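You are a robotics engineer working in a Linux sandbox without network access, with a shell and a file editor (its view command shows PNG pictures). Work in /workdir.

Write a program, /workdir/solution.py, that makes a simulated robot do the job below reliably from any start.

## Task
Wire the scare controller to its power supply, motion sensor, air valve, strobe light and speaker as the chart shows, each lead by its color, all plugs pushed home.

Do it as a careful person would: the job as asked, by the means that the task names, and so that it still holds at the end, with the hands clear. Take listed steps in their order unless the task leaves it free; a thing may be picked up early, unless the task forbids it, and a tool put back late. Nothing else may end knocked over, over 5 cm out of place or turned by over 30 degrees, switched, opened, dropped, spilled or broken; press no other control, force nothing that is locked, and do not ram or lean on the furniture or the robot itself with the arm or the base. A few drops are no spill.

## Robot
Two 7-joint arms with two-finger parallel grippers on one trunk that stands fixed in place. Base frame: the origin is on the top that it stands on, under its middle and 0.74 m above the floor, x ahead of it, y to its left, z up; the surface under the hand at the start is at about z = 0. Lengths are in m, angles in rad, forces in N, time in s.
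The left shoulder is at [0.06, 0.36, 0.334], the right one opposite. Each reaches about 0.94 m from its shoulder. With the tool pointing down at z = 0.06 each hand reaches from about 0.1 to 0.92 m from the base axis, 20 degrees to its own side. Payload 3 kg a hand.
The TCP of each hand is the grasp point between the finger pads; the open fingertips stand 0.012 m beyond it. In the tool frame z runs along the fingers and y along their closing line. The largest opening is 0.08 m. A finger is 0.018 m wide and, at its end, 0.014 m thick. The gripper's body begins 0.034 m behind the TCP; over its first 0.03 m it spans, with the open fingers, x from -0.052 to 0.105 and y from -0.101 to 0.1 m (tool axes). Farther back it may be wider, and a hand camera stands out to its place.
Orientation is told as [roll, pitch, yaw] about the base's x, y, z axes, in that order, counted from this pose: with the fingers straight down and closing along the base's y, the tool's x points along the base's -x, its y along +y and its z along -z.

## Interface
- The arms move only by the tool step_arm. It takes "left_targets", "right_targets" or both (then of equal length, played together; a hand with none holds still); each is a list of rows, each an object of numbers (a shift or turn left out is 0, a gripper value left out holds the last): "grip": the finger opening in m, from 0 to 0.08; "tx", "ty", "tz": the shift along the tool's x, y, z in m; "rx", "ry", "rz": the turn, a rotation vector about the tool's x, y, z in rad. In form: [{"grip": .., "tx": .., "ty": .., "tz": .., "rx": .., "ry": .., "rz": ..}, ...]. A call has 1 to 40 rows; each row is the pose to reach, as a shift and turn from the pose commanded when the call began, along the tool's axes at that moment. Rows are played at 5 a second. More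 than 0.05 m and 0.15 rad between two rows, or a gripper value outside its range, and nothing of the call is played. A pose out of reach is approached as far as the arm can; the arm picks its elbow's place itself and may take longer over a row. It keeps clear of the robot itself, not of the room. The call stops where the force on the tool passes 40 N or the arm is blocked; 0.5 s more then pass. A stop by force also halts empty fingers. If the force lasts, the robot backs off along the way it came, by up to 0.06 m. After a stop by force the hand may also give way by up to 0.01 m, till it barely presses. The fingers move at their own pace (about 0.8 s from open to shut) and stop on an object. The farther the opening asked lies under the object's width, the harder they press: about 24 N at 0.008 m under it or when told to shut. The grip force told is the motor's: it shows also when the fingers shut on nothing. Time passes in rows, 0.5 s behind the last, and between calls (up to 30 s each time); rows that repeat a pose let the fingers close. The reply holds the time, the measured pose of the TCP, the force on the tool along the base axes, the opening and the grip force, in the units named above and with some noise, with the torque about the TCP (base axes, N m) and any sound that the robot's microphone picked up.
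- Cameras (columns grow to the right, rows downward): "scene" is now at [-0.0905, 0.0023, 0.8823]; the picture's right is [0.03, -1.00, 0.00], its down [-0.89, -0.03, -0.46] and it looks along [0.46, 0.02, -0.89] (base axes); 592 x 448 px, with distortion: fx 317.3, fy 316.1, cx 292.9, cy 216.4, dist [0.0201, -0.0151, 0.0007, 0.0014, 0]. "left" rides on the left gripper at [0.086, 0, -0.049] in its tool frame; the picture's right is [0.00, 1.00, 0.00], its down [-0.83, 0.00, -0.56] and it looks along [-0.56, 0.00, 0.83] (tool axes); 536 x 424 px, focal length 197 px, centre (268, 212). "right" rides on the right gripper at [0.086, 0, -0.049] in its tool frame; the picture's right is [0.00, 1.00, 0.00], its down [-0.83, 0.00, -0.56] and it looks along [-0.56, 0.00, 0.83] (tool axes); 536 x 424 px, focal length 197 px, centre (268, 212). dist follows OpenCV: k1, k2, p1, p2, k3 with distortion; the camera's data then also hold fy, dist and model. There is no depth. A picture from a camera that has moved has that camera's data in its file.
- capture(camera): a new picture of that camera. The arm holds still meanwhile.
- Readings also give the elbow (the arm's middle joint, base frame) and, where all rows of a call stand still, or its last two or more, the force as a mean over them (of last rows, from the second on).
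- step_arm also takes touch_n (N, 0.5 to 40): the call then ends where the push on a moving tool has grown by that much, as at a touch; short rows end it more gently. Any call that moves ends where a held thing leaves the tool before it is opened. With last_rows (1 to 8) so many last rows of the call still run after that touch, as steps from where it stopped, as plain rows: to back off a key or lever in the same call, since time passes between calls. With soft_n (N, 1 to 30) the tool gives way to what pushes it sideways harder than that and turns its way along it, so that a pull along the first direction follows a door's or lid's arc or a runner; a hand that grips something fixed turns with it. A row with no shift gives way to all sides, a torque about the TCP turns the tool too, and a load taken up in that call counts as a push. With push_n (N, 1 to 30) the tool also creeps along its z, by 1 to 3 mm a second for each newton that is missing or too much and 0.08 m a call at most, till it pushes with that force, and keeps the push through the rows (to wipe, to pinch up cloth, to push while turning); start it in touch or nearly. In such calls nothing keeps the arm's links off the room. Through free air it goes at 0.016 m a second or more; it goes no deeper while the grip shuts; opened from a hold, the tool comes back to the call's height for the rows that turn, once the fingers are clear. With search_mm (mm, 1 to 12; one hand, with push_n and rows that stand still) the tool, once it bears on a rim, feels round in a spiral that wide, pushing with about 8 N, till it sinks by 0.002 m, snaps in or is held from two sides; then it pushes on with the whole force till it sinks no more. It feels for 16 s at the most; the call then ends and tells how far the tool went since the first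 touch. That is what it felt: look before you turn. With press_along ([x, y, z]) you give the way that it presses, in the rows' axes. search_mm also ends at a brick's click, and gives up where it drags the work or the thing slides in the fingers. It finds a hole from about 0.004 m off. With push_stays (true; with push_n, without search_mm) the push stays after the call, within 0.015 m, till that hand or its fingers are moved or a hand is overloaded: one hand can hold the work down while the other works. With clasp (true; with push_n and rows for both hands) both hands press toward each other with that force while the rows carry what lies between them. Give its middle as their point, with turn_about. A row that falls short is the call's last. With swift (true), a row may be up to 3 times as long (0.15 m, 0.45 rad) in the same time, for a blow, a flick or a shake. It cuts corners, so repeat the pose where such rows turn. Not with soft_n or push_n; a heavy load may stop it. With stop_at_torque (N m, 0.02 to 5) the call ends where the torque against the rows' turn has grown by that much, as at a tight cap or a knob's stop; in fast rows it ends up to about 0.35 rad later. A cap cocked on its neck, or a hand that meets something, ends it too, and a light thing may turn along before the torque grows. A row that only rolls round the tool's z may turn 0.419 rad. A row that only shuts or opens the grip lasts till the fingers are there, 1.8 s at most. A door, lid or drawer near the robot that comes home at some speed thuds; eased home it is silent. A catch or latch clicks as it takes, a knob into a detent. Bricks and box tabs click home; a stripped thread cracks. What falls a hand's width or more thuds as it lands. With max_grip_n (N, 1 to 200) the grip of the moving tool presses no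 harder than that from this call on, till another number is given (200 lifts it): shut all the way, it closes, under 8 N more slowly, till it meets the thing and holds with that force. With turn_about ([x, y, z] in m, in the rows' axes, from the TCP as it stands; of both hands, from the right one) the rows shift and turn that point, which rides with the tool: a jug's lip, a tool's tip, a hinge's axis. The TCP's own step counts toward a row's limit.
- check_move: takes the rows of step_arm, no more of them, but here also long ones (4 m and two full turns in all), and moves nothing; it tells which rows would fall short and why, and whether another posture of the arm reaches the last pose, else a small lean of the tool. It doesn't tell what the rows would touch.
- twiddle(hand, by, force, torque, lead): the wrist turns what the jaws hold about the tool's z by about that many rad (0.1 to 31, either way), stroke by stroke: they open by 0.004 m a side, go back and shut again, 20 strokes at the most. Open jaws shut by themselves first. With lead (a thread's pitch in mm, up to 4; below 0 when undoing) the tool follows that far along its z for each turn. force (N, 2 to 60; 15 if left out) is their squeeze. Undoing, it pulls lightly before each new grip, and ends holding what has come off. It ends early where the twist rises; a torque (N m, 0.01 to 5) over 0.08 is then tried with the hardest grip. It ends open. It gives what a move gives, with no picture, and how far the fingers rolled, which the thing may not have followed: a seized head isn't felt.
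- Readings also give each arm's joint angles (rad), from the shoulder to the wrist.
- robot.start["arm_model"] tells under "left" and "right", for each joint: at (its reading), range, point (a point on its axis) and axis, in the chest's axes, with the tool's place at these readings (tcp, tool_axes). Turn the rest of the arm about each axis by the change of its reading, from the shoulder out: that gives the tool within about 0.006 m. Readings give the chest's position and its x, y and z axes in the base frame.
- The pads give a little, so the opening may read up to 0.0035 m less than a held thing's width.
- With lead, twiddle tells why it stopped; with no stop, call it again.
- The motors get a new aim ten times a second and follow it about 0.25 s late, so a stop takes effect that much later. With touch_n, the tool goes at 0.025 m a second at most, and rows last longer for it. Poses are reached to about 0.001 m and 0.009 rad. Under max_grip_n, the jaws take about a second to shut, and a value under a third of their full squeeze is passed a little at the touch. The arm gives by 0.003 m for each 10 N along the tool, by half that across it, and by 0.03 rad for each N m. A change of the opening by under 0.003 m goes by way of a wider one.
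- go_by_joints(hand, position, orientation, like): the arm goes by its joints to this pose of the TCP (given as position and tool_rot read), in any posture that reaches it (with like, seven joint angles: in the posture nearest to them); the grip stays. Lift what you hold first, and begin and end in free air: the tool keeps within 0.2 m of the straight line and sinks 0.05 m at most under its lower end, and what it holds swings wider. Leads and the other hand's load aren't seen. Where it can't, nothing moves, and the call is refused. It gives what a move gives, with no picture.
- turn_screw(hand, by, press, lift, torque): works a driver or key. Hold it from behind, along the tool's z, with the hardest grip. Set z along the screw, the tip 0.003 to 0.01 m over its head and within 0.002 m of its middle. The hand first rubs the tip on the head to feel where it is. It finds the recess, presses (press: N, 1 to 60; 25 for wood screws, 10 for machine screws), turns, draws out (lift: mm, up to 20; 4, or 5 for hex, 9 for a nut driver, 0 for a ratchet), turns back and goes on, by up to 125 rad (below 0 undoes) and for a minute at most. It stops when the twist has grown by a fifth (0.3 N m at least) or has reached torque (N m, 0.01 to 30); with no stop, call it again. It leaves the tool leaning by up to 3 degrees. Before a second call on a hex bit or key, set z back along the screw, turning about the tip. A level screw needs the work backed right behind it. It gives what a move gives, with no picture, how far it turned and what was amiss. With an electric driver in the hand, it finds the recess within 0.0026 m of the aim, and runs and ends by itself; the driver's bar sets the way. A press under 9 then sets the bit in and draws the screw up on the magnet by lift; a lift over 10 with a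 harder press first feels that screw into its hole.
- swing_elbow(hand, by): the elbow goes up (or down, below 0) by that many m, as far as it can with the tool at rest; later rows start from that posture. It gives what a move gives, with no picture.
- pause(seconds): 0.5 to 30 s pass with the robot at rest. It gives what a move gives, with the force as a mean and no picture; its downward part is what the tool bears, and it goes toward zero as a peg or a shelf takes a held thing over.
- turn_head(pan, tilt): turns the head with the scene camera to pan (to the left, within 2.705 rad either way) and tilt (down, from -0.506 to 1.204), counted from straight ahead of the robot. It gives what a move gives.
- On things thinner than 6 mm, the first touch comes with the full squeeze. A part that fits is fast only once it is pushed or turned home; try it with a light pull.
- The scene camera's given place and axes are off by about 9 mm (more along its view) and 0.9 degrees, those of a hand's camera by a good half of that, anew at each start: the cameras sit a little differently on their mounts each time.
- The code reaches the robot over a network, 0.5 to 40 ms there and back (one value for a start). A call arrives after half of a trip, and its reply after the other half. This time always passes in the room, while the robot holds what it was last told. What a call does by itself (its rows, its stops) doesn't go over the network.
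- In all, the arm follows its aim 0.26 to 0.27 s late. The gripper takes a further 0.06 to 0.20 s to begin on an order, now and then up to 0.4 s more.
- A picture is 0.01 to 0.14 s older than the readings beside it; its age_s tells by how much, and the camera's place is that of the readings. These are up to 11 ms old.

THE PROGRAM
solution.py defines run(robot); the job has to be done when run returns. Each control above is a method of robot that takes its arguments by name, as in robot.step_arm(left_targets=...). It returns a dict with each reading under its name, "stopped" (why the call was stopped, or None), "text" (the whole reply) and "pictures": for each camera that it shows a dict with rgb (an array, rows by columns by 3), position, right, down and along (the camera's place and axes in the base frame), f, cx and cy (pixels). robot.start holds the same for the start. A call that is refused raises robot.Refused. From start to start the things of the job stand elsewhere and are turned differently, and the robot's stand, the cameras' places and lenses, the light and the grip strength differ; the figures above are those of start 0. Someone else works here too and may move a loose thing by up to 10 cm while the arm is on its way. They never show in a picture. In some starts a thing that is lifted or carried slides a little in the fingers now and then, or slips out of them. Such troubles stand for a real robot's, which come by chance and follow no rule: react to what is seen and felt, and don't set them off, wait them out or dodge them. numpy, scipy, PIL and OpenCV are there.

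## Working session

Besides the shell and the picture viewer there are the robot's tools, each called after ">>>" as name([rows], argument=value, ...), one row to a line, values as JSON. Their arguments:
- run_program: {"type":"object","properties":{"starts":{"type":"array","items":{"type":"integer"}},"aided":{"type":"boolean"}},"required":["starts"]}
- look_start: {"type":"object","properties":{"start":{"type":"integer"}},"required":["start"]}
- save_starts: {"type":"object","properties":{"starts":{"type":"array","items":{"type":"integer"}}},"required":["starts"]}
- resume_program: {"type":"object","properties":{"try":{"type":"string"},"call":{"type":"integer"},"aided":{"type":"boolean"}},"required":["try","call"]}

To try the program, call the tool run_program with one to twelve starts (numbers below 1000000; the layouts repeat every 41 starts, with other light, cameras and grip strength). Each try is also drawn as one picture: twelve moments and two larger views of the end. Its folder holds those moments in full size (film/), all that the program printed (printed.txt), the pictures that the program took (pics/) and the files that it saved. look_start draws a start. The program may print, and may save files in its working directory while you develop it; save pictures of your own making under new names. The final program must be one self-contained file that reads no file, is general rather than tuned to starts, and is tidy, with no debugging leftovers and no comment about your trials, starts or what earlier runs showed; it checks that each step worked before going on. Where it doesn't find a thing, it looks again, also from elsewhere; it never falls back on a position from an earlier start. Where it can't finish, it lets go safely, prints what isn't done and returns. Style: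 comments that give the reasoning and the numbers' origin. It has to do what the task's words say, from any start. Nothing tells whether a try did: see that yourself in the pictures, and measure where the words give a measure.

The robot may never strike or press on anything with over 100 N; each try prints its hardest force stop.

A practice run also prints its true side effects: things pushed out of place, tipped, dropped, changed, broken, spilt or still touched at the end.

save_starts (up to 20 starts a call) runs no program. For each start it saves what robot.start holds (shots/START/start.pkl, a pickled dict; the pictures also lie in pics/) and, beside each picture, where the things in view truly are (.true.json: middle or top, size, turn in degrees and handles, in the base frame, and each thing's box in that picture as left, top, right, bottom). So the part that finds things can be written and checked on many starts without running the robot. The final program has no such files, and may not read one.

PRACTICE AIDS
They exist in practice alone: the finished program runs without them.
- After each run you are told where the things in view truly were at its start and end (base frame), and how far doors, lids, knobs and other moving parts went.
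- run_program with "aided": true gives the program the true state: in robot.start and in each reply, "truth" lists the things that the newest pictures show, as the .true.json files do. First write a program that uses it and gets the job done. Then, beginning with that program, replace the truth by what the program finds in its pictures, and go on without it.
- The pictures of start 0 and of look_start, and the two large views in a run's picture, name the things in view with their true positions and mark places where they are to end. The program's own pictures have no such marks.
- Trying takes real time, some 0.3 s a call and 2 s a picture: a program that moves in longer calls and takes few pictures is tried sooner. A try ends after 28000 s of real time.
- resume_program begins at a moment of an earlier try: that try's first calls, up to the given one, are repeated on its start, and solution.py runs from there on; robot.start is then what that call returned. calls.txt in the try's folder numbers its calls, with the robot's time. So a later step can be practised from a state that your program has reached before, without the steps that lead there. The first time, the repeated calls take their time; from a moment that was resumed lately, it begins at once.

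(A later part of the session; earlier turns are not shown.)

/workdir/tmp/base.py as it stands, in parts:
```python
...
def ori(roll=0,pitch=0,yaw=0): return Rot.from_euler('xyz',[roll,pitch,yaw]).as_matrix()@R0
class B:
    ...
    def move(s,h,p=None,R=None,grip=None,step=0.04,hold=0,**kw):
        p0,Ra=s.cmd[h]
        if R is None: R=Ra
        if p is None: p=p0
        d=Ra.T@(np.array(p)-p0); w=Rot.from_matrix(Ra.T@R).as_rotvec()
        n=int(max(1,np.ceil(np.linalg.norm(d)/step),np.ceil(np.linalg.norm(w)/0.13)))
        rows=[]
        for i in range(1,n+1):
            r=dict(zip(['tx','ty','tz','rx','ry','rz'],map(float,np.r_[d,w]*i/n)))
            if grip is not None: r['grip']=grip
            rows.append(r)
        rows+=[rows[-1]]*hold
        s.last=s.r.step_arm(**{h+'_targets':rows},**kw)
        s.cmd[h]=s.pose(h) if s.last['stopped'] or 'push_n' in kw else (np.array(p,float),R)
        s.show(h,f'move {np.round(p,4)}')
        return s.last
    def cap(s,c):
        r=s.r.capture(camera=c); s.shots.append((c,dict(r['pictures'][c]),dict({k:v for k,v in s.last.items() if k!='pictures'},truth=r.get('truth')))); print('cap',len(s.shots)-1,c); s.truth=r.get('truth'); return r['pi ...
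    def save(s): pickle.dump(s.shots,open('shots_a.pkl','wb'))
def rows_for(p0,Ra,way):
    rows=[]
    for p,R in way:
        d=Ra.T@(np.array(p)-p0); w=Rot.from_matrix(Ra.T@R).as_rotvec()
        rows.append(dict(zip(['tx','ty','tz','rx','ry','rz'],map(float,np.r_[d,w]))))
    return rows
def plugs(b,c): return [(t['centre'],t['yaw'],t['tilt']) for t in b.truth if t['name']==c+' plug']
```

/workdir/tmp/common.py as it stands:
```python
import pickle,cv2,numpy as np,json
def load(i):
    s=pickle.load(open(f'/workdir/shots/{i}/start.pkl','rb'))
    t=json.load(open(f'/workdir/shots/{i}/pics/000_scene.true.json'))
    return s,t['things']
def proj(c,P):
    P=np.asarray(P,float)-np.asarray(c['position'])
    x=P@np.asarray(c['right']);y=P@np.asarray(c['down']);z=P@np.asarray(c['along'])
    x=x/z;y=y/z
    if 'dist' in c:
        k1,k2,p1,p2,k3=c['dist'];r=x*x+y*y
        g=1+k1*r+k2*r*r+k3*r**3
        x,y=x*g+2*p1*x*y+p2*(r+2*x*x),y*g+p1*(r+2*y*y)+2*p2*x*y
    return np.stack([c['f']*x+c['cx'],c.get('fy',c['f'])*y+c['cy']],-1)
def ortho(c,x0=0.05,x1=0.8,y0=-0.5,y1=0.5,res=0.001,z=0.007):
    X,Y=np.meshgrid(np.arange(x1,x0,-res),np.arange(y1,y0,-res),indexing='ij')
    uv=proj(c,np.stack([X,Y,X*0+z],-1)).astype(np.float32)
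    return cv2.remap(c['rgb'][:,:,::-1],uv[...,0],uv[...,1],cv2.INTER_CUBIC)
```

```bash
cd /workdir/runs/007_start14; sed 's/stopped in row/ST/; s/(left hand): the force on the tool//; s/.stops so far.*N.//; s/ left ->//; s/T \[[^]]*\]//' printed.txt | grep -v '^cap' | cut -c1-520 | head -32;  python3 -c "
import pickle,cv2,numpy as np
S=pickle.load(open('shots_a.pkl','rb'))
ims=[cv2.resize(s[1]['rgb'][:,:,::-1],(536,424)) for s in S]
sel=[1,0,2,3,4,5,12,13,14]
cv2.imwrite('/workdir/tmp/a.png',np.vstack([np.hstack([ims[i] for i in sel[r*3:r*3+3]]) for r in range(3)]))
"
```

```text
move [0.424 0.2   0.215] [0.4246, 0.2, 0.2134] [0.003, 0.597, 0.0] F [-0.2, -0.1, 0.0]  w 0.08 0.2 t 1.6  []
move [ 0.424 -0.2    0.215] right -> [0.423, -0.2001, 0.2152] [0.002, 0.592, 0.003] F [-0.1, -0.5, 0.6]  w 0.0796 0.1 t 3.5  []
['stopped', 'text', 'clock', 'left_position', 'left_tool_rot', 'left_ft_force', 'left_torque', 'left_gripper_width', 'left_grasp_force', 'left_joint angles', 'left_elbow', 'right_position', 'right_tool_rot', 'right_ft_force', 'right_torque', 'right_gripper_width', 'right_grasp_force', 'right_joint angles', 'right_elbow', "right joints allow a turn about the tool's z of", 'chest position', 'chest axes', 'head pan, tilt', 'truth', 'pictures']
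left [0.26, 0.33, 0.016] {'stopped': None, 'text': "left hand would fall short: row 1, 2 (row 1: the arm would meet the robot's body; short by 0.048 m and 0.349 rad; no clear posture reaches the last pose from here; it does with the tool turned by [-0.192, 0.175, 0.035] rad about the base axes)", 'left hand would fall short': "row 1, 2 (row 1: the arm would meet the robot's body; short by 0.048 m and 0.349 rad; no clear posture reaches the last pose from here; it does with the tool turned by [-0.192, 0.175, 0.035] 
left [0.19, 0.39, 0.016] {'stopped': None, 'text': "left hand would fall short: row 1, 2 (row 1: the arm would meet the robot's body; short by 0.121 m and 0.663 rad; no clear posture reaches the last pose from here)", 'left hand would fall short': "row 1, 2 (row 1: the arm would meet the robot's body; short by 0.121 m and 0.663 rad; no clear posture reaches the last pose from here)", 'pictures': {}}
left [0.19, -0.39, 0.016] {'stopped': None, 'text': 'left hand would fall short: row 1, 2 (row 1: the arm would meet the other arm; short by 0.147 m and 0.384 rad; no clear posture reaches the last pose from here)', 'left hand would fall short': 'row 1, 2 (row 1: the arm would meet the other arm; short by 0.147 m and 0.384 rad; no clear posture reaches the last pose from here)', 'pictures': {}}
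right [0.26, -0.33, 0.016] {'stopped': None, 'text': "right hand would fall short: row 1, 2 (row 1: the arm would meet the robot's body; short by 0.048 m and 0.349 rad; no clear posture reaches the last pose from here; it does with the tool turned by [0.0, 0.262, -0.052] rad about the base axes)", 'right hand would fall short': "row 1, 2 (row 1: the arm would meet the robot's body; short by 0.048 m and 0.349 rad; no clear posture reaches the last pose from here; it does with the tool turned by [0.0, 0.262, -0.052] 
right [0.19, -0.39, 0.016] {'stopped': None, 'text': "right hand would fall short: row 1, 2 (row 1: the arm would meet the robot's body; short by 0.121 m and 0.663 rad; no clear posture reaches the last pose from here)", 'right hand would fall short': "row 1, 2 (row 1: the arm would meet the robot's body; short by 0.121 m and 0.663 rad; no clear posture reaches the last pose from here)", 'pictures': {}}
right [0.19, 0.39, 0.016] {'stopped': None, 'text': 'right hand would fall short: row 1, 2 (row 1: the arm would meet the other arm; short by 0.097 m and 0.262 rad; no clear posture reaches the last pose from here)', 'right hand would fall short': 'row 1, 2 (row 1: the arm would meet the other arm; short by 0.097 m and 0.262 rad; no clear posture reaches the last pose from here)', 'pictures': {}}
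move [0.42 0.19 0.13] [0.4196, 0.1897, 0.1297] [-0.001, -0.248, -0.552] F [-0.1, -0.9, -0.1]  w 0.08 0.1 t 5.9  []
move [0.4   0.09  0.075] [0.3998, 0.0913, 0.0752] [0.0, -0.352, 0.003] F [0.2, -0.6, 0.9]  w 0.08 0.0 t 8.2  []
move [0.38 0.19 0.12] [0.3795, 0.1907, 0.1194] [-0.002, -0.002, 0.55] F [0.8, 0.3, -0.6]  w 0.08 0.1 t 10.0  []
move [0.41 0.34 0.08] [0.4086, 0.341, 0.0787] [0.002, -0.346, 0.002] F [0.2, 1.2, 0.3]  w 0.08 0.0 t 12.9  []
move [0.424 0.25  0.215] [0.4113, 0.3322, 0.0924] [0.004, -0.26, 0.0] F [0.5, 0.2, 1.0]  w 0.08 0.1 t 13.9  ["left hand out of reach, approached as far as the arm can: row 1 (row 1: the arm can't take that pose from this posture; short by 0.005 m and 0.035 rad)"]
move [ 0.42 -0.01  0.13] right -> [0.4229, -0.0103, 0.1302] [0.002, -0.251, 0.55] F [0.3, 0.5, 0.0]  w 0.0796 0.1 t 16.2  []
move [0.4   0.09  0.075] right -> [0.4002, 0.0895, 0.0753] [0.0, -0.352, 0.002] F [-0.1, -0.3, -0.5]  w 0.0796 0.1 t 18.0  []
move [ 0.38 -0.01  0.12] right -> [0.379, -0.0093, 0.1191] [0.002, -0.001, -0.545] F [0.3, -1.0, -0.3]  w 0.0796 0.1 t 19.7  []
move [ 0.41 -0.16  0.08] right -> [0.4094, -0.1607, 0.0791] [0.0, -0.349, 0.004] F [-0.8, 0.4, 0.7]  w 0.0796 0.2 t 22.0  []
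move [ 0.424 -0.25   0.215] right -> [0.4231, -0.2489, 0.2152] [0.004, 0.59, 0.003] F [0.1, 0.8, 0.0]  w 0.0796 0.1 t 24.6  []
[([0.428, 0.295, 0.007], 180.0, 90), ([0.431, -0.185, 0.007], 1.0, 90)]
move [0.4124 0.295  0.1084] [0.4367, 0.3472, 0.0657] [-0.002, -0.593, -0.005] F [-0.6, -0.5, 0.2]  w 0.0001 0.0 t 26.3 ST 5  passed its limit at 40 N (the readings are from after the stop); the commanded pose is now the mea ['left hand out of reach, approached as far as the arm can: row 5 (row 5: joint 5, 7 at its end (1 is at the shoulder); short by 0.01 m and 0.087 rad)', ]
move [0.4324 0.295  0.0334] [0.4308, 0.2948, 0.0319] [-0.002, -0.592, -0.007] F [0.2, 1.2, 0.6]  w 0.0001 0.0 t 27.6  []
move [0.4324 0.295  0.0269] [0.4311, 0.2953, 0.0295] [0.0, -0.593, -0.009] F [0.4, 1.1, 12.2]  w 0.0001 0.1 t 29.0  []
move [0.4124 0.295  0.0269] [0.4116, 0.295, 0.0278] [0.002, -0.592, -0.008] F [-3.3, -1.1, 5.7]  w 0.0001 0.0 t 30.8  []
[([0.418, 0.295, 0.008], 1.0, 90), ([0.419, -0.185, 0.007], -180.0, 90)]
move [0.3924 0.295  0.0269] [0.3928, 0.2947, 0.026] [-0.001, -0.592, -0.006] F [-0.5, 0.4, -0.1]  w 0.0001 0.0 t 32.3  []
[([0.416, 0.295, 0.007], 0.0, 90), ([0.418, -0.185, 0.007], -180.0, 90)]
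move [0.3724 0.295  0.0269] [0.3735, 0.2952, 0.0267] [-0.002, -0.59, -0.006] F [-0.4, 0.5, 0.8]  w 0.0001 0.0 t 34.1  []
[([0.416, 0.295, 0.007], 0.0, 90), ([0.418, -0.185, 0.007], -180.0, 90)]
move [0.3724 0.295  0.1084] [0.3706, 0.2957, 0.089] [0.0, -0.59, -0.006] F [0.2, -0.4, 0.2]  w 0.0001 0.1 t 35.3  ["left hand out of reach, approached as far as the arm can: row 3 (row 3: the arm would meet the robot's body; short by 0.02 m and 0.0 rad)", ]
[([0.416, 0.295, 0.007], 0.0, 90), ([0.418, -0.185, 0.007], -180.0, 90)]
move [0.424 0.25  0.215] [0.3706, 0.2955, 0.089] [-0.002, -0.592, -0.005] F [-0.5, -0.4, -0.4]  w 0.0001 0.1 t 36.0  ["left hand out of reach, approached as far as the arm can: row 1 (row 1: the arm would meet the robot's body; short by 0.014 m and 0.122 rad)", ]
```

View /workdir/tmp/a.png

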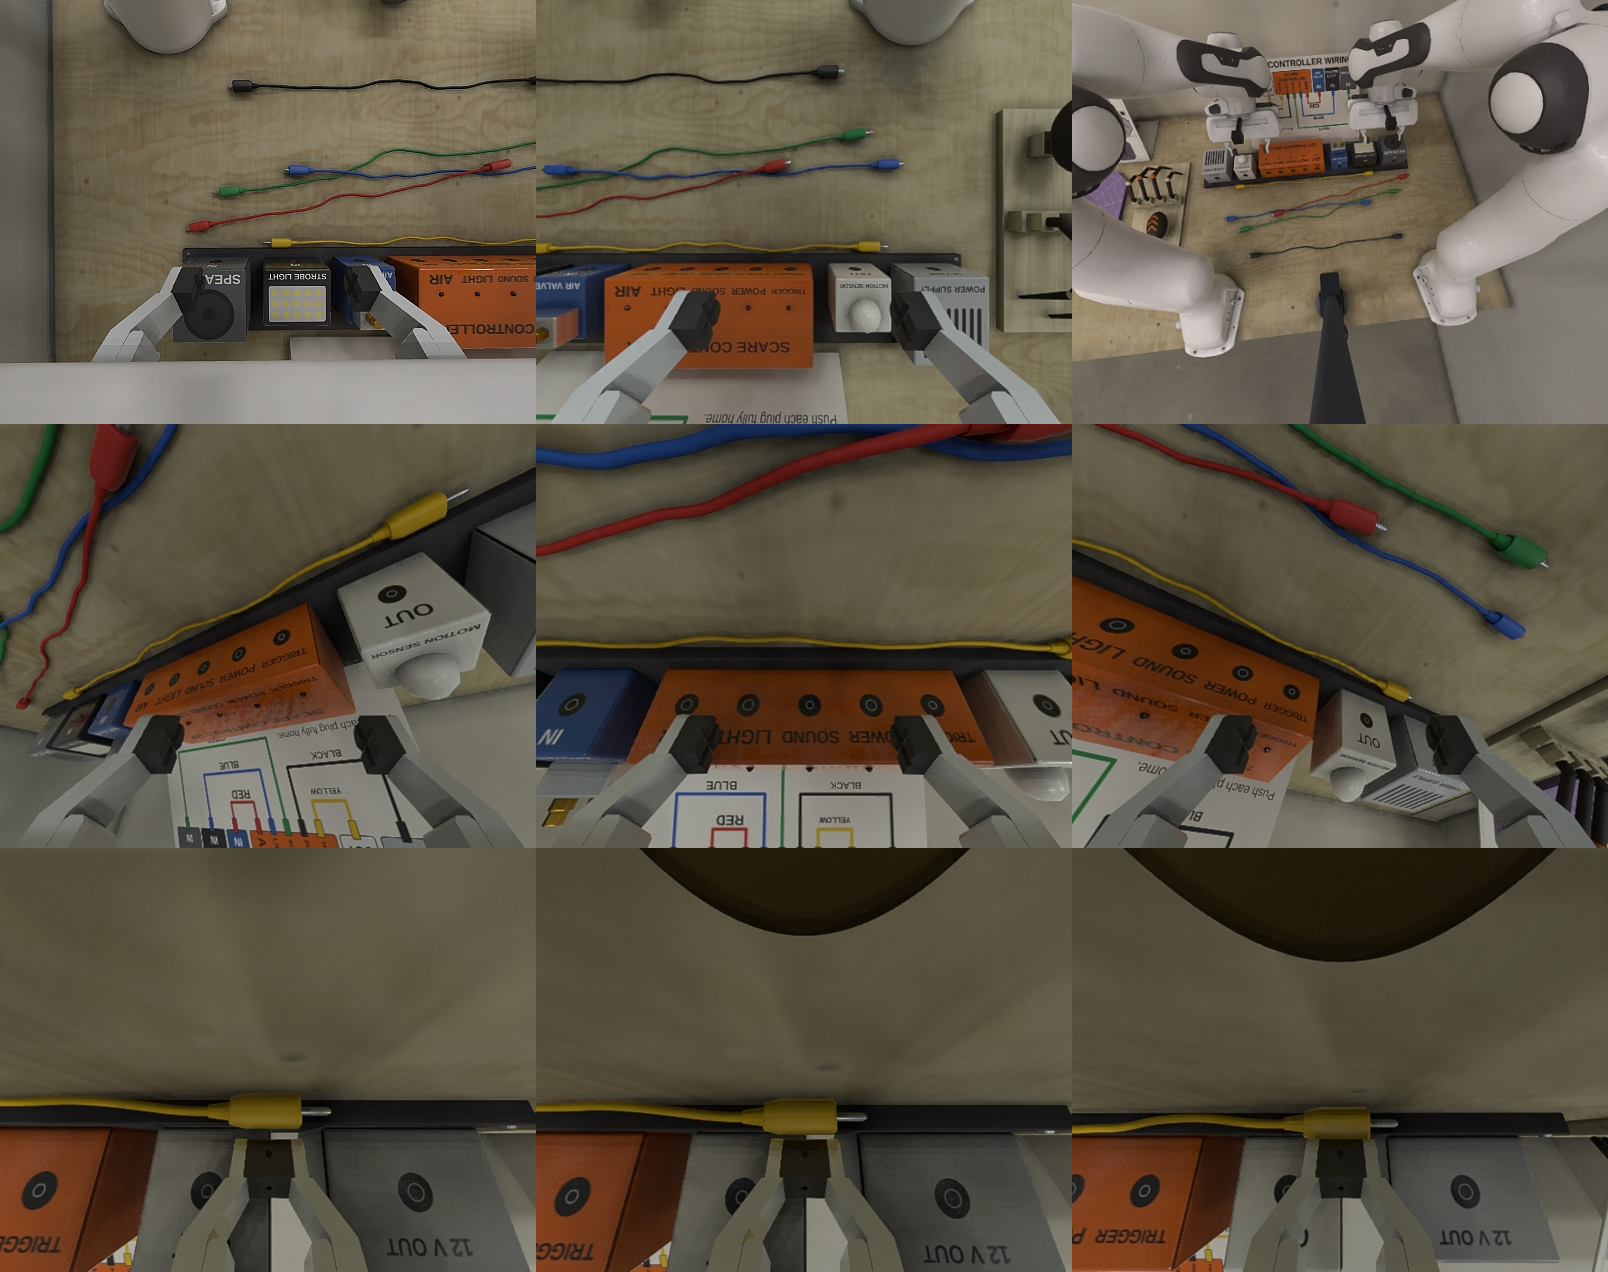

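```bash
cd /workdir; python3 - <<'E'
import pickle,numpy as np
np.set_printoptions(suppress=True,precision=3,linewidth=200)
R0=np.diag([-1.,1,-1])
seen=set()
for i in range(40):
    s=pickle.load(open(f'shots/{i}/start.pkl','rb'))
    o=[]
    for h in('left','right'):
        p=s['pictures'][h]
        o+=[R0@(p['position']-np.array(s[h+'_position'])),round(np.degrees(np.arctan2(p['along'][0],-p['along'][2])),1),p['f'],p['cx'],p['cy'],p['rgb'].shape[:2]]
    if i<16 or abs(o[2]-197)>30 or abs(o[8]-197)>30: print(i,*o)
E
python3 - <<'E'
import re
s=open('/workdir/tmp/base.py').read()
s=s.replace("if s.last['stopped'] or 'push_n' in kw","if s.last['stopped'] or 'push_n' in kw or 'out of reach' in s.last['text']")
open('/workdir/tmp/base.py','w').write(s)
E
cat tmp/base.py > solution.py; cat >> solution.py <<'E'
def run(robot):
    b=B(robot)
    S=ori(0,0.594,0)
    b.move('left',[0.5,0.38,0.55],ori(),grip=0.08)
    h='right'
    b.move(h,[0.424,0.1,0.22],S,grip=0.08); b.cap(h); b.cap('scene')
    for yw in (90,0,180):
      print('yaw',yw)
      for x in np.arange(0.40,0.09,-0.04):
        line=''
        for y in np.arange(0.48,-0.33,-0.08):
            R=ori(0,-0.17,np.radians(yw))
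            r=robot.check_move(**{h+'_targets':rows_for(*b.cmd[h],[([0.38,0.1,0.16],ori(0,0,np.radians(yw/2))),([x,y,0.12],R),([x,y,0.016],R)])})
            t=r['text']
            line+=' '+('.' if 'short' not in t else 'o' if 'other arm' in t else 'b' if 'body' in t else 'j' if 'joint' in t else 'p')
        print('%.2f'%x,line)
    P=plugs(b,'yellow'); print(P)
    c=np.array(max(P,key=lambda q:q[0][1])[0])
    th=np.radians(23); R=ori(0,-th,0)
    tcp=c-R[:,2]*0.0157
    b.move(h,tcp-R[:,2]*0.09,R,grip=0.04); b.cap(h)
    b.move(h,tcp-R[:,2]*0.01,hold=1); b.cap(h)
    b.move(h,tcp,hold=2); b.cap(h)
    b.move(h,grip=0.0); b.cap(h); print(plugs(b,'yellow'))
    b.move(h,tcp+[-0.01,0,0.025]); b.cap(h); print(plugs(b,'yellow'))
    b.move(h,tcp+[-0.07,0,0.025]); b.cap(h); print(plugs(b,'yellow'))
    b.move(h,tcp+[-0.08,0.0,0.025],ori(0,-th,-0.5)); b.cap(h); print(plugs(b,'yellow'))
    b.move(h,tcp+[-0.08,0.0,0.001]);b.move(h,grip=0.045); b.cap(h); print(plugs(b,'yellow'))
    b.move(h,tcp+[-0.08,0.0,0.1]);
    b.move(h,[0.424,0.1,0.22],S,grip=0.08); b.cap(h); print(plugs(b,'yellow'))
    b.save()
E
```

```text
0 [ 0.086  0.    -0.049] 34.3 197.1 268.0 212.0 (424, 536) [ 0.086  0.001 -0.049] 34.3 197.1 268.0 212.0 (424, 536)
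1 [ 0.086 -0.    -0.049] 34.2 197.1 268.0 212.0 (424, 536) [ 0.087  0.    -0.049] 34.2 197.1 268.0 212.0 (424, 536)
2 [ 0.086 -0.    -0.049] 34.2 197.1 268.0 212.0 (424, 536) [ 0.087  0.    -0.049] 34.2 197.1 268.0 212.0 (424, 536)
3 [ 0.086  0.    -0.049] 34.2 197.1 268.0 212.0 (424, 536) [ 0.086 -0.    -0.049] 34.2 197.1 268.0 212.0 (424, 536)
4 [ 0.086 -0.    -0.049] 34.2 197.1 268.0 212.0 (424, 536) [ 0.085 -0.    -0.049] 34.2 197.1 268.0 212.0 (424, 536)
5 [ 0.086  0.    -0.049] 34.3 197.1 268.0 212.0 (424, 536) [ 0.087  0.    -0.049] 34.3 197.1 268.0 212.0 (424, 536)
6 [ 0.086 -0.    -0.049] 34.2 197.1 268.0 212.0 (424, 536) [ 0.086 -0.001 -0.049] 34.2 197.1 268.0 212.0 (424, 536)
7 [ 0.086  0.    -0.049] 34.2 197.1 268.0 212.0 (424, 536) [ 0.085  0.    -0.049] 34.2 197.1 268.0 212.0 (424, 536)
8 [ 0.086  0.    -0.049] 34.2 197.1 268.0 212.0 (424, 536) [ 0.086 -0.001 -0.049] 34.2 197.1 268.0 212.0 (424, 536)
9 [ 0.086 -0.    -0.049] 34.2 197.1 268.0 212.0 (424, 536) [ 0.086 -0.001 -0.049] 34.2 197.1 268.0 212.0 (424, 536)
10 [ 0.086  0.    -0.049] 34.2 197.1 268.0 212.0 (424, 536) [ 0.086  0.001 -0.049] 34.2 197.1 268.0 212.0 (424, 536)
11 [ 0.086 -0.    -0.049] 34.2 197.1 268.0 212.0 (424, 536) [ 0.086  0.    -0.049] 34.2 197.1 268.0 212.0 (424, 536)
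12 [ 0.086  0.    -0.049] 34.2 197.1 268.0 212.0 (424, 536) [ 0.086 -0.001 -0.049] 34.2 197.1 268.0 212.0 (424, 536)
13 [ 0.086 -0.    -0.049] 34.2 197.1 268.0 212.0 (424, 536) [ 0.086  0.    -0.049] 34.2 197.1 268.0 212.0 (424, 536)
14 [ 0.086  0.    -0.049] 34.2 197.1 268.0 212.0 (424, 536) [ 0.086  0.001 -0.049] 34.2 197.1 268.0 212.0 (424, 536)
15 [ 0.086 -0.    -0.049] 34.2 197.1 268.0 212.0 (424, 536) [ 0.086 -0.001 -0.049] 34.2 197.1 268.0 212.0 (424, 536)
```

>>> run_program(starts=[14], aided=true)

```text
start 14: the program ran to its end; ended at 22 s after 288 calls; force stops 0; side effects: none; picture: runs/008_start14/film.png
truly, at the start (base frame, m): yellow lead middle [0.43, 0.055, 0.003]; yellow plug middle [0.428, 0.295, 0.007], turned 180.0 degrees; yellow plug middle [0.431, -0.185, 0.007], turned 1.0 degrees; black lead middle [0.181, -0.003, 0.003]; black plug middle [0.175, 0.234, 0.007], turned 2.0 degrees; black plug middle [0.186, -0.241, 0.007], turned -179.0 degrees; green lead middle [0.305, 0.005, 0.003]; green plug middle [0.266, 0.275, 0.007], turned -171.0 degrees; green plug middle [0.35, -0.264, 0.007], turned 4.0 degrees; blue lead middle [0.32, 0.083, 0.004]; blue plug middle [0.309, 0.32, 0.007], turned -179.0 degrees; blue plug middle [0.318, -0.155, 0.008], turned -66.0 degrees; red lead middle [0.361, -0.074, 0.003]; red plug middle [0.311, 0.158, 0.007], turned 13.0 degrees; red plug middle [0.404, -0.308, 0.007], turned 11.0 degrees; wiring chart middle [0.678, 0.04, 0.133], turned -90.0 degrees
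truly, at the end (base frame, m): yellow lead middle [0.373, 0.065, 0.003]; yellow plug middle [0.351, 0.297, 0.007], turned -15.0 degrees; yellow plug middle [0.43, -0.166, 0.007], turned -172.0 degrees; black lead middle [0.181, -0.003, 0.003]; black plug middle [0.175, 0.234, 0.007], turned 2.0 degrees; black plug middle [0.186, -0.241, 0.007], turned -179.0 degrees; green lead middle [0.305, 0.005, 0.003]; green plug middle [0.266, 0.275, 0.007], turned -171.0 degrees; green plug middle [0.35, -0.264, 0.007], turned 4.0 degrees; blue lead middle [0.32, 0.083, 0.004]; blue plug middle [0.309, 0.32, 0.007], turned -179.0 degrees; blue plug middle [0.318, -0.155, 0.008], turned -66.0 degrees; red lead middle [0.361, -0.074, 0.003]; red plug middle [0.311, 0.158, 0.007], turned 13.0 degrees; red plug middle [0.404, -0.308, 0.007], turned 11.0 degrees; wiring chart middle [0.678, 0.04, 0.133], turned -90.0 degrees

yaw 180
0.40  p p . . . . . . . . .
0.36  p p . . . . . . . . .
0.32  p p . . . . . . . . .
0.28  p . . . . . . . . . j
0.24  p . . . . . . . . j j
0.20  p o b . . . . . . j j
0.16  o o b b . . . . j j j
0.12  o o o b . . . . j j j
[([0.428, 0.295, 0.007], 180.0, 90), ([0.431, -0.185, 0.007], 1.0, 90)]
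move [0.3867 0.295  0.1043] right -> [0.387, 0.2942, 0.1051] [0.0, -0.398, -0.005] F [-1.1, -0.1, 1.0] T [0.01, 0.01, 0.0] w 0.0397 0.0 t 10.1  []
cap 2 right
move [0.418  0.295  0.0307] right -> [0.4161, 0.2962, 0.0298] [0.002, -0.398, -0.004] F [-0.1, 0.2, -0.4] T [0.02, 0.02, 0.02] w 0.0397 0.1 t 11.3  []
cap 3 right
move [0.4219 0.295  0.0215] right -> [0.4204, 0.2963, 0.0207] [0.0, -0.4, -0.004] F [0.5, -0.8, 2.4] T [-0.02, -0.04, 0.01] w 0.0402 0.3 t 12.5  []
cap 4 right
move [0.4219 0.295  0.0215] right -> [0.4205, 0.2962, 0.0209] [0.0, -0.4, -0.004] F [-0.4, -1.7, 3.4] T [-0.02, -0.02, 0.01] w 0.0286 41.1 t 13.6  []
cap 5 right
[([0.429, 0.298, 0.008], 90.0, 92), ([0.431, -0.183, 0.007], 2.0, 90)]
move [0.4119 0.295  0.0465] right -> [0.4123, 0.2958, 0.0461] [-0.002, -0.402, 0.0] F [0.1, -0.4, -0.7] T [0.0, 0.01, -0.01] w 0.0286 40.8 t 14.6  []
cap 6 right
[([0.421, 0.298, 0.033], 90.0, 92), ([0.431, -0.179, 0.007], 1.0, 90)]
move [0.3519 0.295  0.0465] right -> [0.3531, 0.2957, 0.0466] [-0.002, -0.402, 0.0] F [1.6, 0.2, 0.3] T [0.02, 0.03, 0.06] w 0.0286 40.9 t 15.5  []
cap 7 right
[([0.362, 0.298, 0.033], 89.0, 92), ([0.431, -0.174, 0.007], -178.0, 90)]
move [0.3419 0.295  0.0465] right -> [0.3418, 0.295, 0.0468] [-0.004, -0.403, -0.499] F [-0.4, -1.0, 0.0] T [-0.02, -0.01, 0.03] w 0.0286 40.5 t 16.9  []
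cap 8 right
[([0.351, 0.293, 0.033], 56.0, 92), ([0.43, -0.166, 0.007], -173.0, 90)]
move [0.3419 0.295  0.0225] right -> [0.3428, 0.2954, 0.0224] [-0.002, -0.403, -0.499] F [-0.2, 0.5, -0.6] T [0.0, 0.01, -0.02] w 0.0286 40.9 t 17.6  []
move [0.3419 0.295  0.0225] right -> [0.3428, 0.2953, 0.0225] [-0.002, -0.403, -0.497] F [-0.4, 0.3, -1.0] T [-0.02, -0.01, 0.01] w 0.0447 0.1 t 18.6  []
cap 9 right
[([0.351, 0.297, 0.007], -15.0, 90), ([0.43, -0.166, 0.007], -172.0, 90)]
move [0.3419 0.295  0.1215] right -> [0.3423, 0.2928, 0.1214] [-0.004, -0.403, -0.497] F [0.2, 0.1, 0.2] T [-0.03, 0.0, 0.03] w 0.0447 0.0 t 19.8  []
move [0.424 0.1   0.22 ] right -> [0.4241, 0.1, 0.2204] [0.005, 0.593, 0.005] F [0.6, -0.1, -0.4] T [-0.02, -0.01, 0.0] w 0.0798 0.1 t 22.1  []
cap 10 right
[([0.351, 0.297, 0.007], -15.0, 90), ([0.43, -0.166, 0.007], -172.0, 90)]
```

```bash
cd /workdir/runs/008_start14; head -22 printed.txt | cut -c1-150;  python3 -c "
import pickle,cv2,numpy as np
S=pickle.load(open('shots_a.pkl','rb'))
print([(s[0],s[1]['f'],s[1]['rgb'].shape) for s in S][:3])
ims=[cv2.resize(s[1]['rgb'][:,:,::-1],(536,424)) for s in S]
sel=[0,1,4,5,8,10]
cv2.imwrite('/workdir/tmp/a.png',np.vstack([np.hstack([ims[i] for i in sel[r*3:r*3+3]]) for r in range(2)]))
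ims=[]
for i in range(40):
    s=pickle.load(open(f'/workdir/shots/{i}/start.pkl','rb'))
    ims+=[cv2.resize(s['pictures'][h]['rgb'][212:,:,::-1],(200,79),interpolation=cv2.INTER_AREA) for h in('left','right')]
cv2.imwrite('/workdir/tmp/b.png',np.vstack([np.hstack(ims[r*8:r*8+8]) for r in range(10)]))
"
```

```text
move [0.5  0.38 0.55] left -> [0.5004, 0.3794, 0.5486] [-0.002, 0.0, 0.0] F [-0.1, 0.1, -1.4] T [-0.02, 0.03, 0.0] w 0.08 0.0 t 2.0  []
move [0.424 0.1   0.22 ] right -> [0.4245, 0.1008, 0.221] [0.0, 0.593, 0.001] F [-0.1, -0.6, -0.3] T [-0.01, 0.02, 0.0] w 0.0796 0.0 t 4.3  []
cap 0 right
cap 1 scene
yaw 90
0.40  p p . . . . . . . . .
0.36  p . . . . . . . . . .
0.32  p . . . . . . . . . .
0.28  p . . . . . . . . j j
0.24  o b b . . . . . j j j
0.20  o o b . . . . . j j j
0.16  o o b . . . . . j j j
0.12  o o b o . . b j j j j
yaw 0
0.40  p p . . . . . . . . .
0.36  p p . . . . . . . . .
0.32  p . . . . . . . . b j
0.28  o . . . . . . . . j j
0.24  o o b . . . . . j j j
0.20  o o o . . . . . j j j
0.16  o o o o . . . . b j j
0.12  o o o o . . b b j j j
[('right', 197.1, (424, 536, 3)), ('scene', 300.8, (448, 592, 3)), ('right', 197.1, (424, 536, 3))]
```

View /workdir/tmp/a.png

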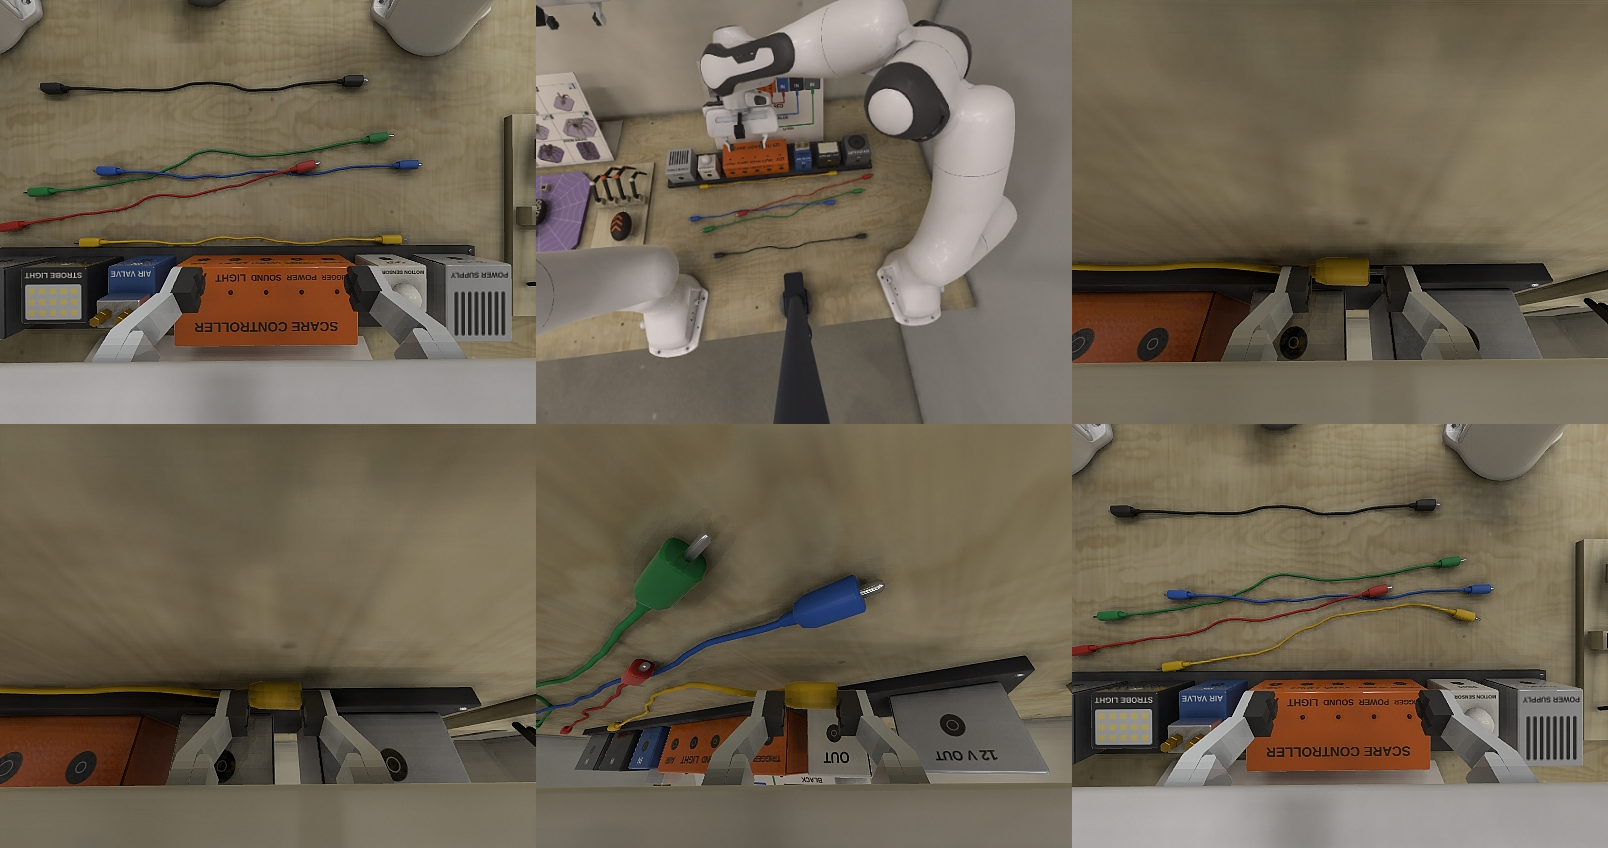

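View /workdir/tmp/b.png

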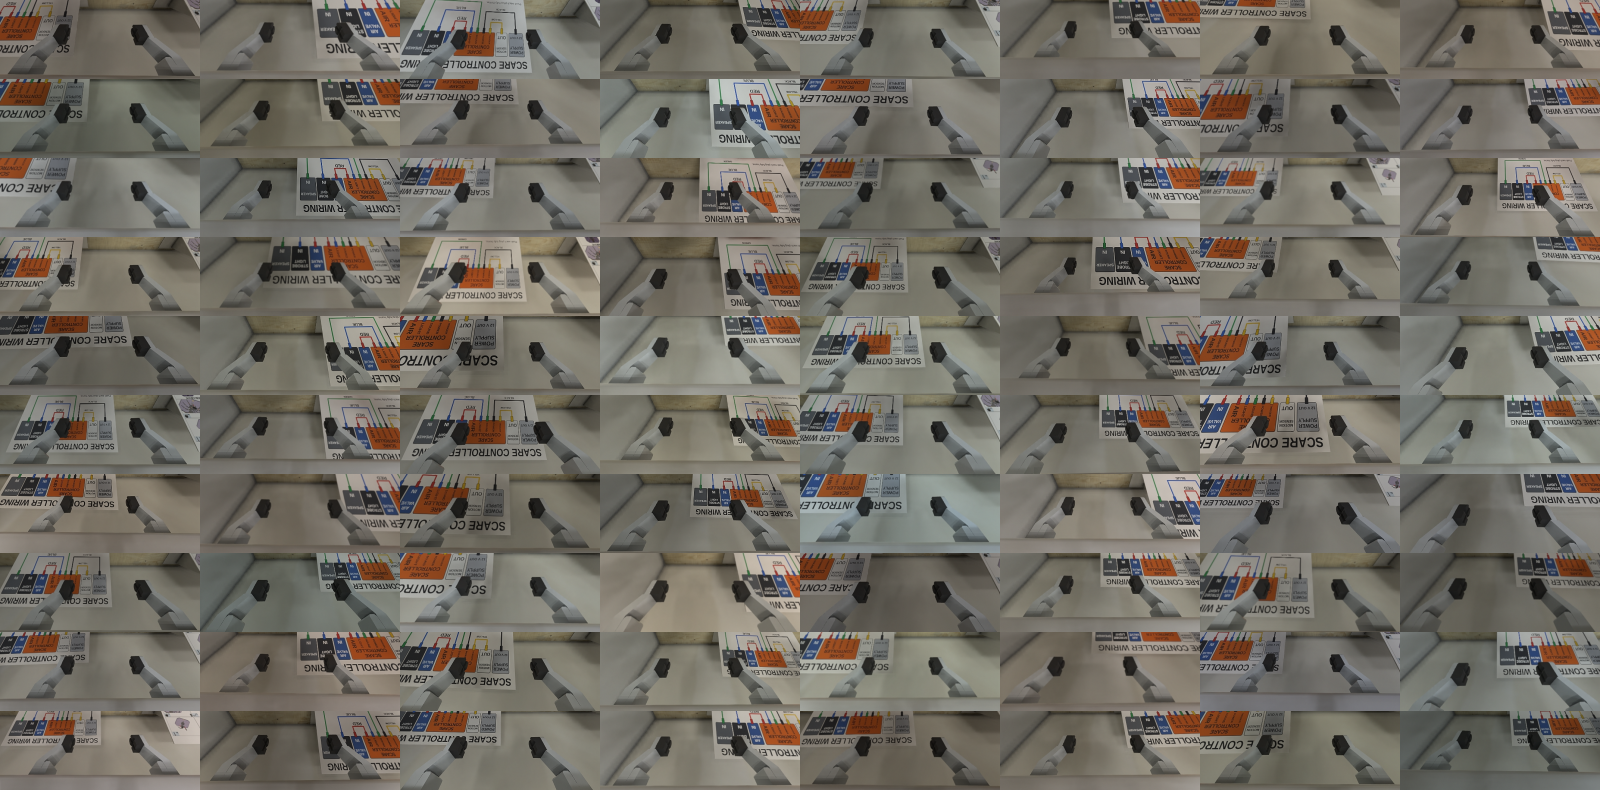

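```bash
mkdir -p /workdir/dev; cd /workdir/dev; cat > p1_geom.py <<'E'
import cv2
import numpy as np
from scipy.optimize import least_squares, minimize
from scipy.spatial.transform import Rotation

# ---------------------------------------------------------------- the job's things
# Board frame: origin on the bench under the controller's middle socket, x into the
# devices' front faces, y to the left, z up.  Sizes were measured in hand-camera
# pictures and by touch; where the board stands is found anew in every run.
SOCKET_Y = np.array([0.270, 0.170, 0.088, 0.044, 0.0, -0.044, -0.088, -0.169, -0.262, -0.368])
SOCKET_Z = 0.042
SOCKET_DISC = 0.008                      # radius of the dark disc round each hole
CONTROLLER = ((0.0, 0.090), (-0.113, 0.113), (0.014, 0.078))

DOWN = np.diag([-1.0, 1.0, -1.0])        # the tool's axes at zero roll, pitch and yaw


def turn_z(angle):
    c, s = np.cos(angle), np.sin(angle)
    return np.array([[c, -s, 0.0], [s, c, 0.0], [0.0, 0.0, 1.0]])


def tool_axes(yaw, lean):
    """Tool facing along yaw (camera behind), fingers leaning forward by lean."""
    return Rotation.from_euler("yz", [-lean, yaw]).as_matrix() @ DOWN


def heading(angle):
    return np.array([np.cos(angle), np.sin(angle), 0.0])


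def wrap(angle):
    return (angle + np.pi) % (2 * np.pi) - np.pi


def box_corners(box):
    return np.array([[x, y, z] for x in box[0] for y in box[1] for z in box[2]])


class Board:
    """The place of the device board in the base frame."""

    def __init__(self, x, y, yaw):
        self.origin = np.array([x, y, 0.0])
        self.yaw = yaw
        self.axes = turn_z(yaw)

    def to_base(self, points):
        return np.asarray(points, float) @ self.axes.T + self.origin

    def from_base(self, points):
        return (np.asarray(points, float) - self.origin) @ self.axes

    def socket(self, index):
        return self.to_base([0.0, SOCKET_Y[index], SOCKET_Z])


class View:
    """One picture with its camera; mount is a correction (shift, turn) in camera axes."""

    def __init__(self, picture, mount=np.zeros(6)):
        self.picture = picture
        self.rgb = picture["rgb"]
        axes = np.stack([picture[k] for k in ("right", "down", "along")], axis=1)
        self.position = picture["position"] + axes @ mount[:3]
        self.axes = axes @ Rotation.from_rotvec(mount[3:]).as_matrix()
        self.focal = np.array([picture["f"], picture.get("fy", picture["f"])])
        self.centre = np.array([picture["cx"], picture["cy"]]) + PIXEL_SHIFT
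        self.dist = picture.get("dist")

    def project(self, points):
        local = (np.asarray(points, float) - self.position) @ self.axes
        flat = local[..., :2] / np.maximum(local[..., 2:], 1e-3)
        if self.dist is not None:
            k1, k2, p1, p2, k3 = self.dist
            x, y = flat[..., 0], flat[..., 1]
            r2 = np.minimum(x * x + y * y, 2.0)
            gain = 1 + r2 * (k1 + r2 * (k2 + r2 * k3))
            flat = np.stack([x * gain + 2 * p1 * x * y + p2 * (r2 + 2 * x * x),
                             y * gain + p1 * (r2 + 2 * y * y) + 2 * p2 * x * y], axis=-1)
        return flat * self.focal + self.centre

    def on_level(self, pixels, z):
        """Where the rays through these pixels meet the height z (distortion left out)."""
        flat = (np.asarray(pixels, float) - self.centre) / self.focal
        rays = np.concatenate([flat, np.ones_like(flat[..., :1])], axis=-1) @ self.axes.T
        return self.position + rays * (z - self.position[2]) / np.minimum(rays[..., 2:], -1e-3)

    def sample(self, image, points, outside=0.0):
        """The image's values at a 2-D array of points in space."""
        pixels = np.clip(self.project(points), -1e4, 1e4).astype(np.float32)
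        return cv2.remap(image, pixels[..., 0], pixels[..., 1], cv2.INTER_LINEAR,
                         borderMode=cv2.BORDER_CONSTANT, borderValue=(outside,) * 4)

PIXEL_SHIFT = 0.0
E
cat > t_board.py <<'E'
import sys; sys.path.insert(0,'/workdir/tmp')
from common import load
from p1_geom import *
import pickle
np.set_printoptions(suppress=True,precision=4,linewidth=200)
def orange(rgb):
    f=rgb.astype(np.float32)+4
    a=np.log(f[...,0]/f[...,1]); b=np.log(f[...,2]/f[...,1])
    return (a>0.5)&(a<1.4)&(b<-0.45)
for i in range(40):
    s,t=load(i); v=View(s['pictures']['scene'])
    m=cv2.morphologyEx(orange(v.rgb).astype(np.uint8),cv2.MORPH_CLOSE,np.ones((5,5)))
    m=cv2.morphologyEx(m,cv2.MORPH_OPEN,np.ones((5,5)))
    n,lab,st,c=cv2.connectedComponentsWithStats(m)
    k=1+np.argmax(st[1:,4]); m=(lab==k).astype(np.float32)
    p=v.on_level(c[k],0.046)
    def cost(x):
        im=np.zeros((m.shape[0]*2,m.shape[1]*2),np.uint8)
        box=((0,x[3]),)+CONTROLLER[1:]
        h=cv2.convexHull(np.round((v.project(Board(*x[:3]).to_base(box_corners(box)))*2+0.5)*16).astype(np.int32))
        cv2.fillConvexPoly(im,h,255,cv2.LINE_AA,4)
        return np.abs(cv2.resize(im,m.shape[::-1],interpolation=cv2.INTER_AREA)/255-m).sum()
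    x0=np.array([p[0]-0.045,p[1],0,0.09])
    r=minimize(cost,x0,method='Nelder-Mead',options=dict(initial_simplex=np.vstack([x0,x0+np.diag([.01,.01,.05,.01])]),xatol=3e-4,fatol=1))
    print(i,sorted(st[1:,4])[::-1][:3],r.x,round(r.fun/m.sum(),3))
E
python3 t_board.py
```

```text
0 [np.int32(2760), np.int32(930), np.int32(111)] [0.4636 0.0497 0.0078 0.0968] 0.042
1 [np.int32(3044), np.int32(564), np.int32(145)] [ 0.4648  0.0539 -0.0069  0.1024] 0.077
2 [np.int32(2079), np.int32(694), np.int32(25)] [0.4539 0.0364 0.0036 0.0875] 0.046
3 [np.int32(2786), np.int32(972), np.int32(147)] [0.4339 0.0345 0.0027 0.0945] 0.038
4 [np.int32(2502), np.int32(832), np.int32(63)] [0.4449 0.1049 0.0075 0.0943] 0.045
5 [np.int32(2758), np.int32(927), np.int32(69)] [0.4316 0.0461 0.02   0.0927] 0.037
6 [np.int32(2541), np.int32(836), np.int32(45)] [ 0.4323  0.0687 -0.0173  0.0944] 0.04
7 [np.int32(2038), np.int32(647)] [ 0.4612  0.0408 -0.0149  0.0948] 0.047
8 [np.int32(1924), np.int32(667), np.int32(78)] [ 0.4588  0.0464 -0.001   0.0937] 0.037
9 [np.int32(1670), np.int32(529), np.int32(25)] [0.4684 0.0008 0.0219 0.0948] 0.054
10 [np.int32(2378), np.int32(808), np.int32(55)] [ 0.4236  0.0833 -0.0049  0.0933] 0.036
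11 [np.int32(1664), np.int32(515), np.int32(25)] [0.4462 0.0477 0.0074 0.0919] 0.048
12 [np.int32(1644), np.int32(509)] [0.4719 0.0407 0.0299 0.0992] 0.06
13 [np.int32(1761), np.int32(387), np.int32(85)] [ 0.431   0.0483 -0.0016  0.0921] 0.048
14 [np.int32(2601), np.int32(963), np.int32(139)] [0.4498 0.0989 0.0184 0.0965] 0.043
15 [np.int32(1732), np.int32(580)] [0.466  0.0374 0.0234 0.0903] 0.048
16 [np.int32(2020), np.int32(669), np.int32(46)] [ 0.4679 -0.0784  0.0158  0.0932] 0.046
17 [np.int32(2417), np.int32(859), np.int32(72)] [ 0.4353  0.0326 -0.0072  0.0931] 0.036
18 [np.int32(2297), np.int32(510), np.int32(81)] [ 0.4344 -0.0486  0.0075  0.0912] 0.033
19 [np.int32(2484), np.int32(830), np.int32(35)] [ 0.4575 -0.0108 -0.0047  0.0948] 0.043
20 [np.int32(1958), np.int32(616), np.int32(55)] [0.4179 0.0842 0.0121 0.0876] 0.044
21 [np.int32(2392), np.int32(194), np.int32(54)] [0.449  0.0525 0.0085 0.0907] 0.034
22 [np.int32(1791), np.int32(592), np.int32(35)] [ 0.46    0.0416 -0.0072  0.0969] 0.056
23 [np.int32(2082), np.int32(705), np.int32(59)] [0.4603 0.0487 0.0075 0.0968] 0.047
24 [np.int32(2261), np.int32(760), np.int32(30)] [0.4237 0.0547 0.01   0.0944] 0.041
25 [np.int32(1890), np.int32(632), np.int32(35)] [0.4599 0.0403 0.0079 0.0925] 0.047
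26 [np.int32(2886), np.int32(1025), np.int32(77)] [ 0.4502 -0.0032 -0.0047  0.0942] 0.04
27 [np.int32(2158), np.int32(728), np.int32(35)] [0.4641 0.0994 0.0093 0.0963] 0.05
28 [np.int32(2127), np.int32(709)] [ 0.4285  0.0306 -0.0007  0.0921] 0.04
29 [np.int32(1981), np.int32(630), np.int32(40)] [ 0.433  -0.0103  0.0021  0.0925] 0.032
30 [np.int32(1850), np.int32(604)] [ 0.4517  0.0102 -0.0003  0.0925] 0.047
31 [np.int32(2164), np.int32(590), np.int32(25)] [ 0.4327 -0.0093  0.0105  0.0939] 0.045
32 [np.int32(1636), np.int32(546)] [0.4564 0.0691 0.023  0.0952] 0.05
33 [np.int32(2048), np.int32(619), np.int32(103)] [ 0.4612 -0.0549  0.0028  0.0963] 0.051
34 [np.int32(2516), np.int32(867), np.int32(61)] [ 0.4499  0.0326 -0.0165  0.0912] 0.036
35 [np.int32(2658), np.int32(866), np.int32(25)] [0.4424 0.0458 0.0004 0.0927] 0.028
36 [np.int32(1779), np.int32(537)] [0.435  0.0949 0.0045 0.0899] 0.046
37 [np.int32(2735), np.int32(914), np.int32(49)] [ 0.4401  0.0031 -0.0209  0.0948] 0.044
38 [np.int32(1734), np.int32(570), np.int32(36)] [0.455  0.035  0.0186 0.0932] 0.05
39 [np.int32(1838), np.int32(599), np.int32(25)] [ 0.4423  0.0527 -0.0085  0.0941] 0.039
```

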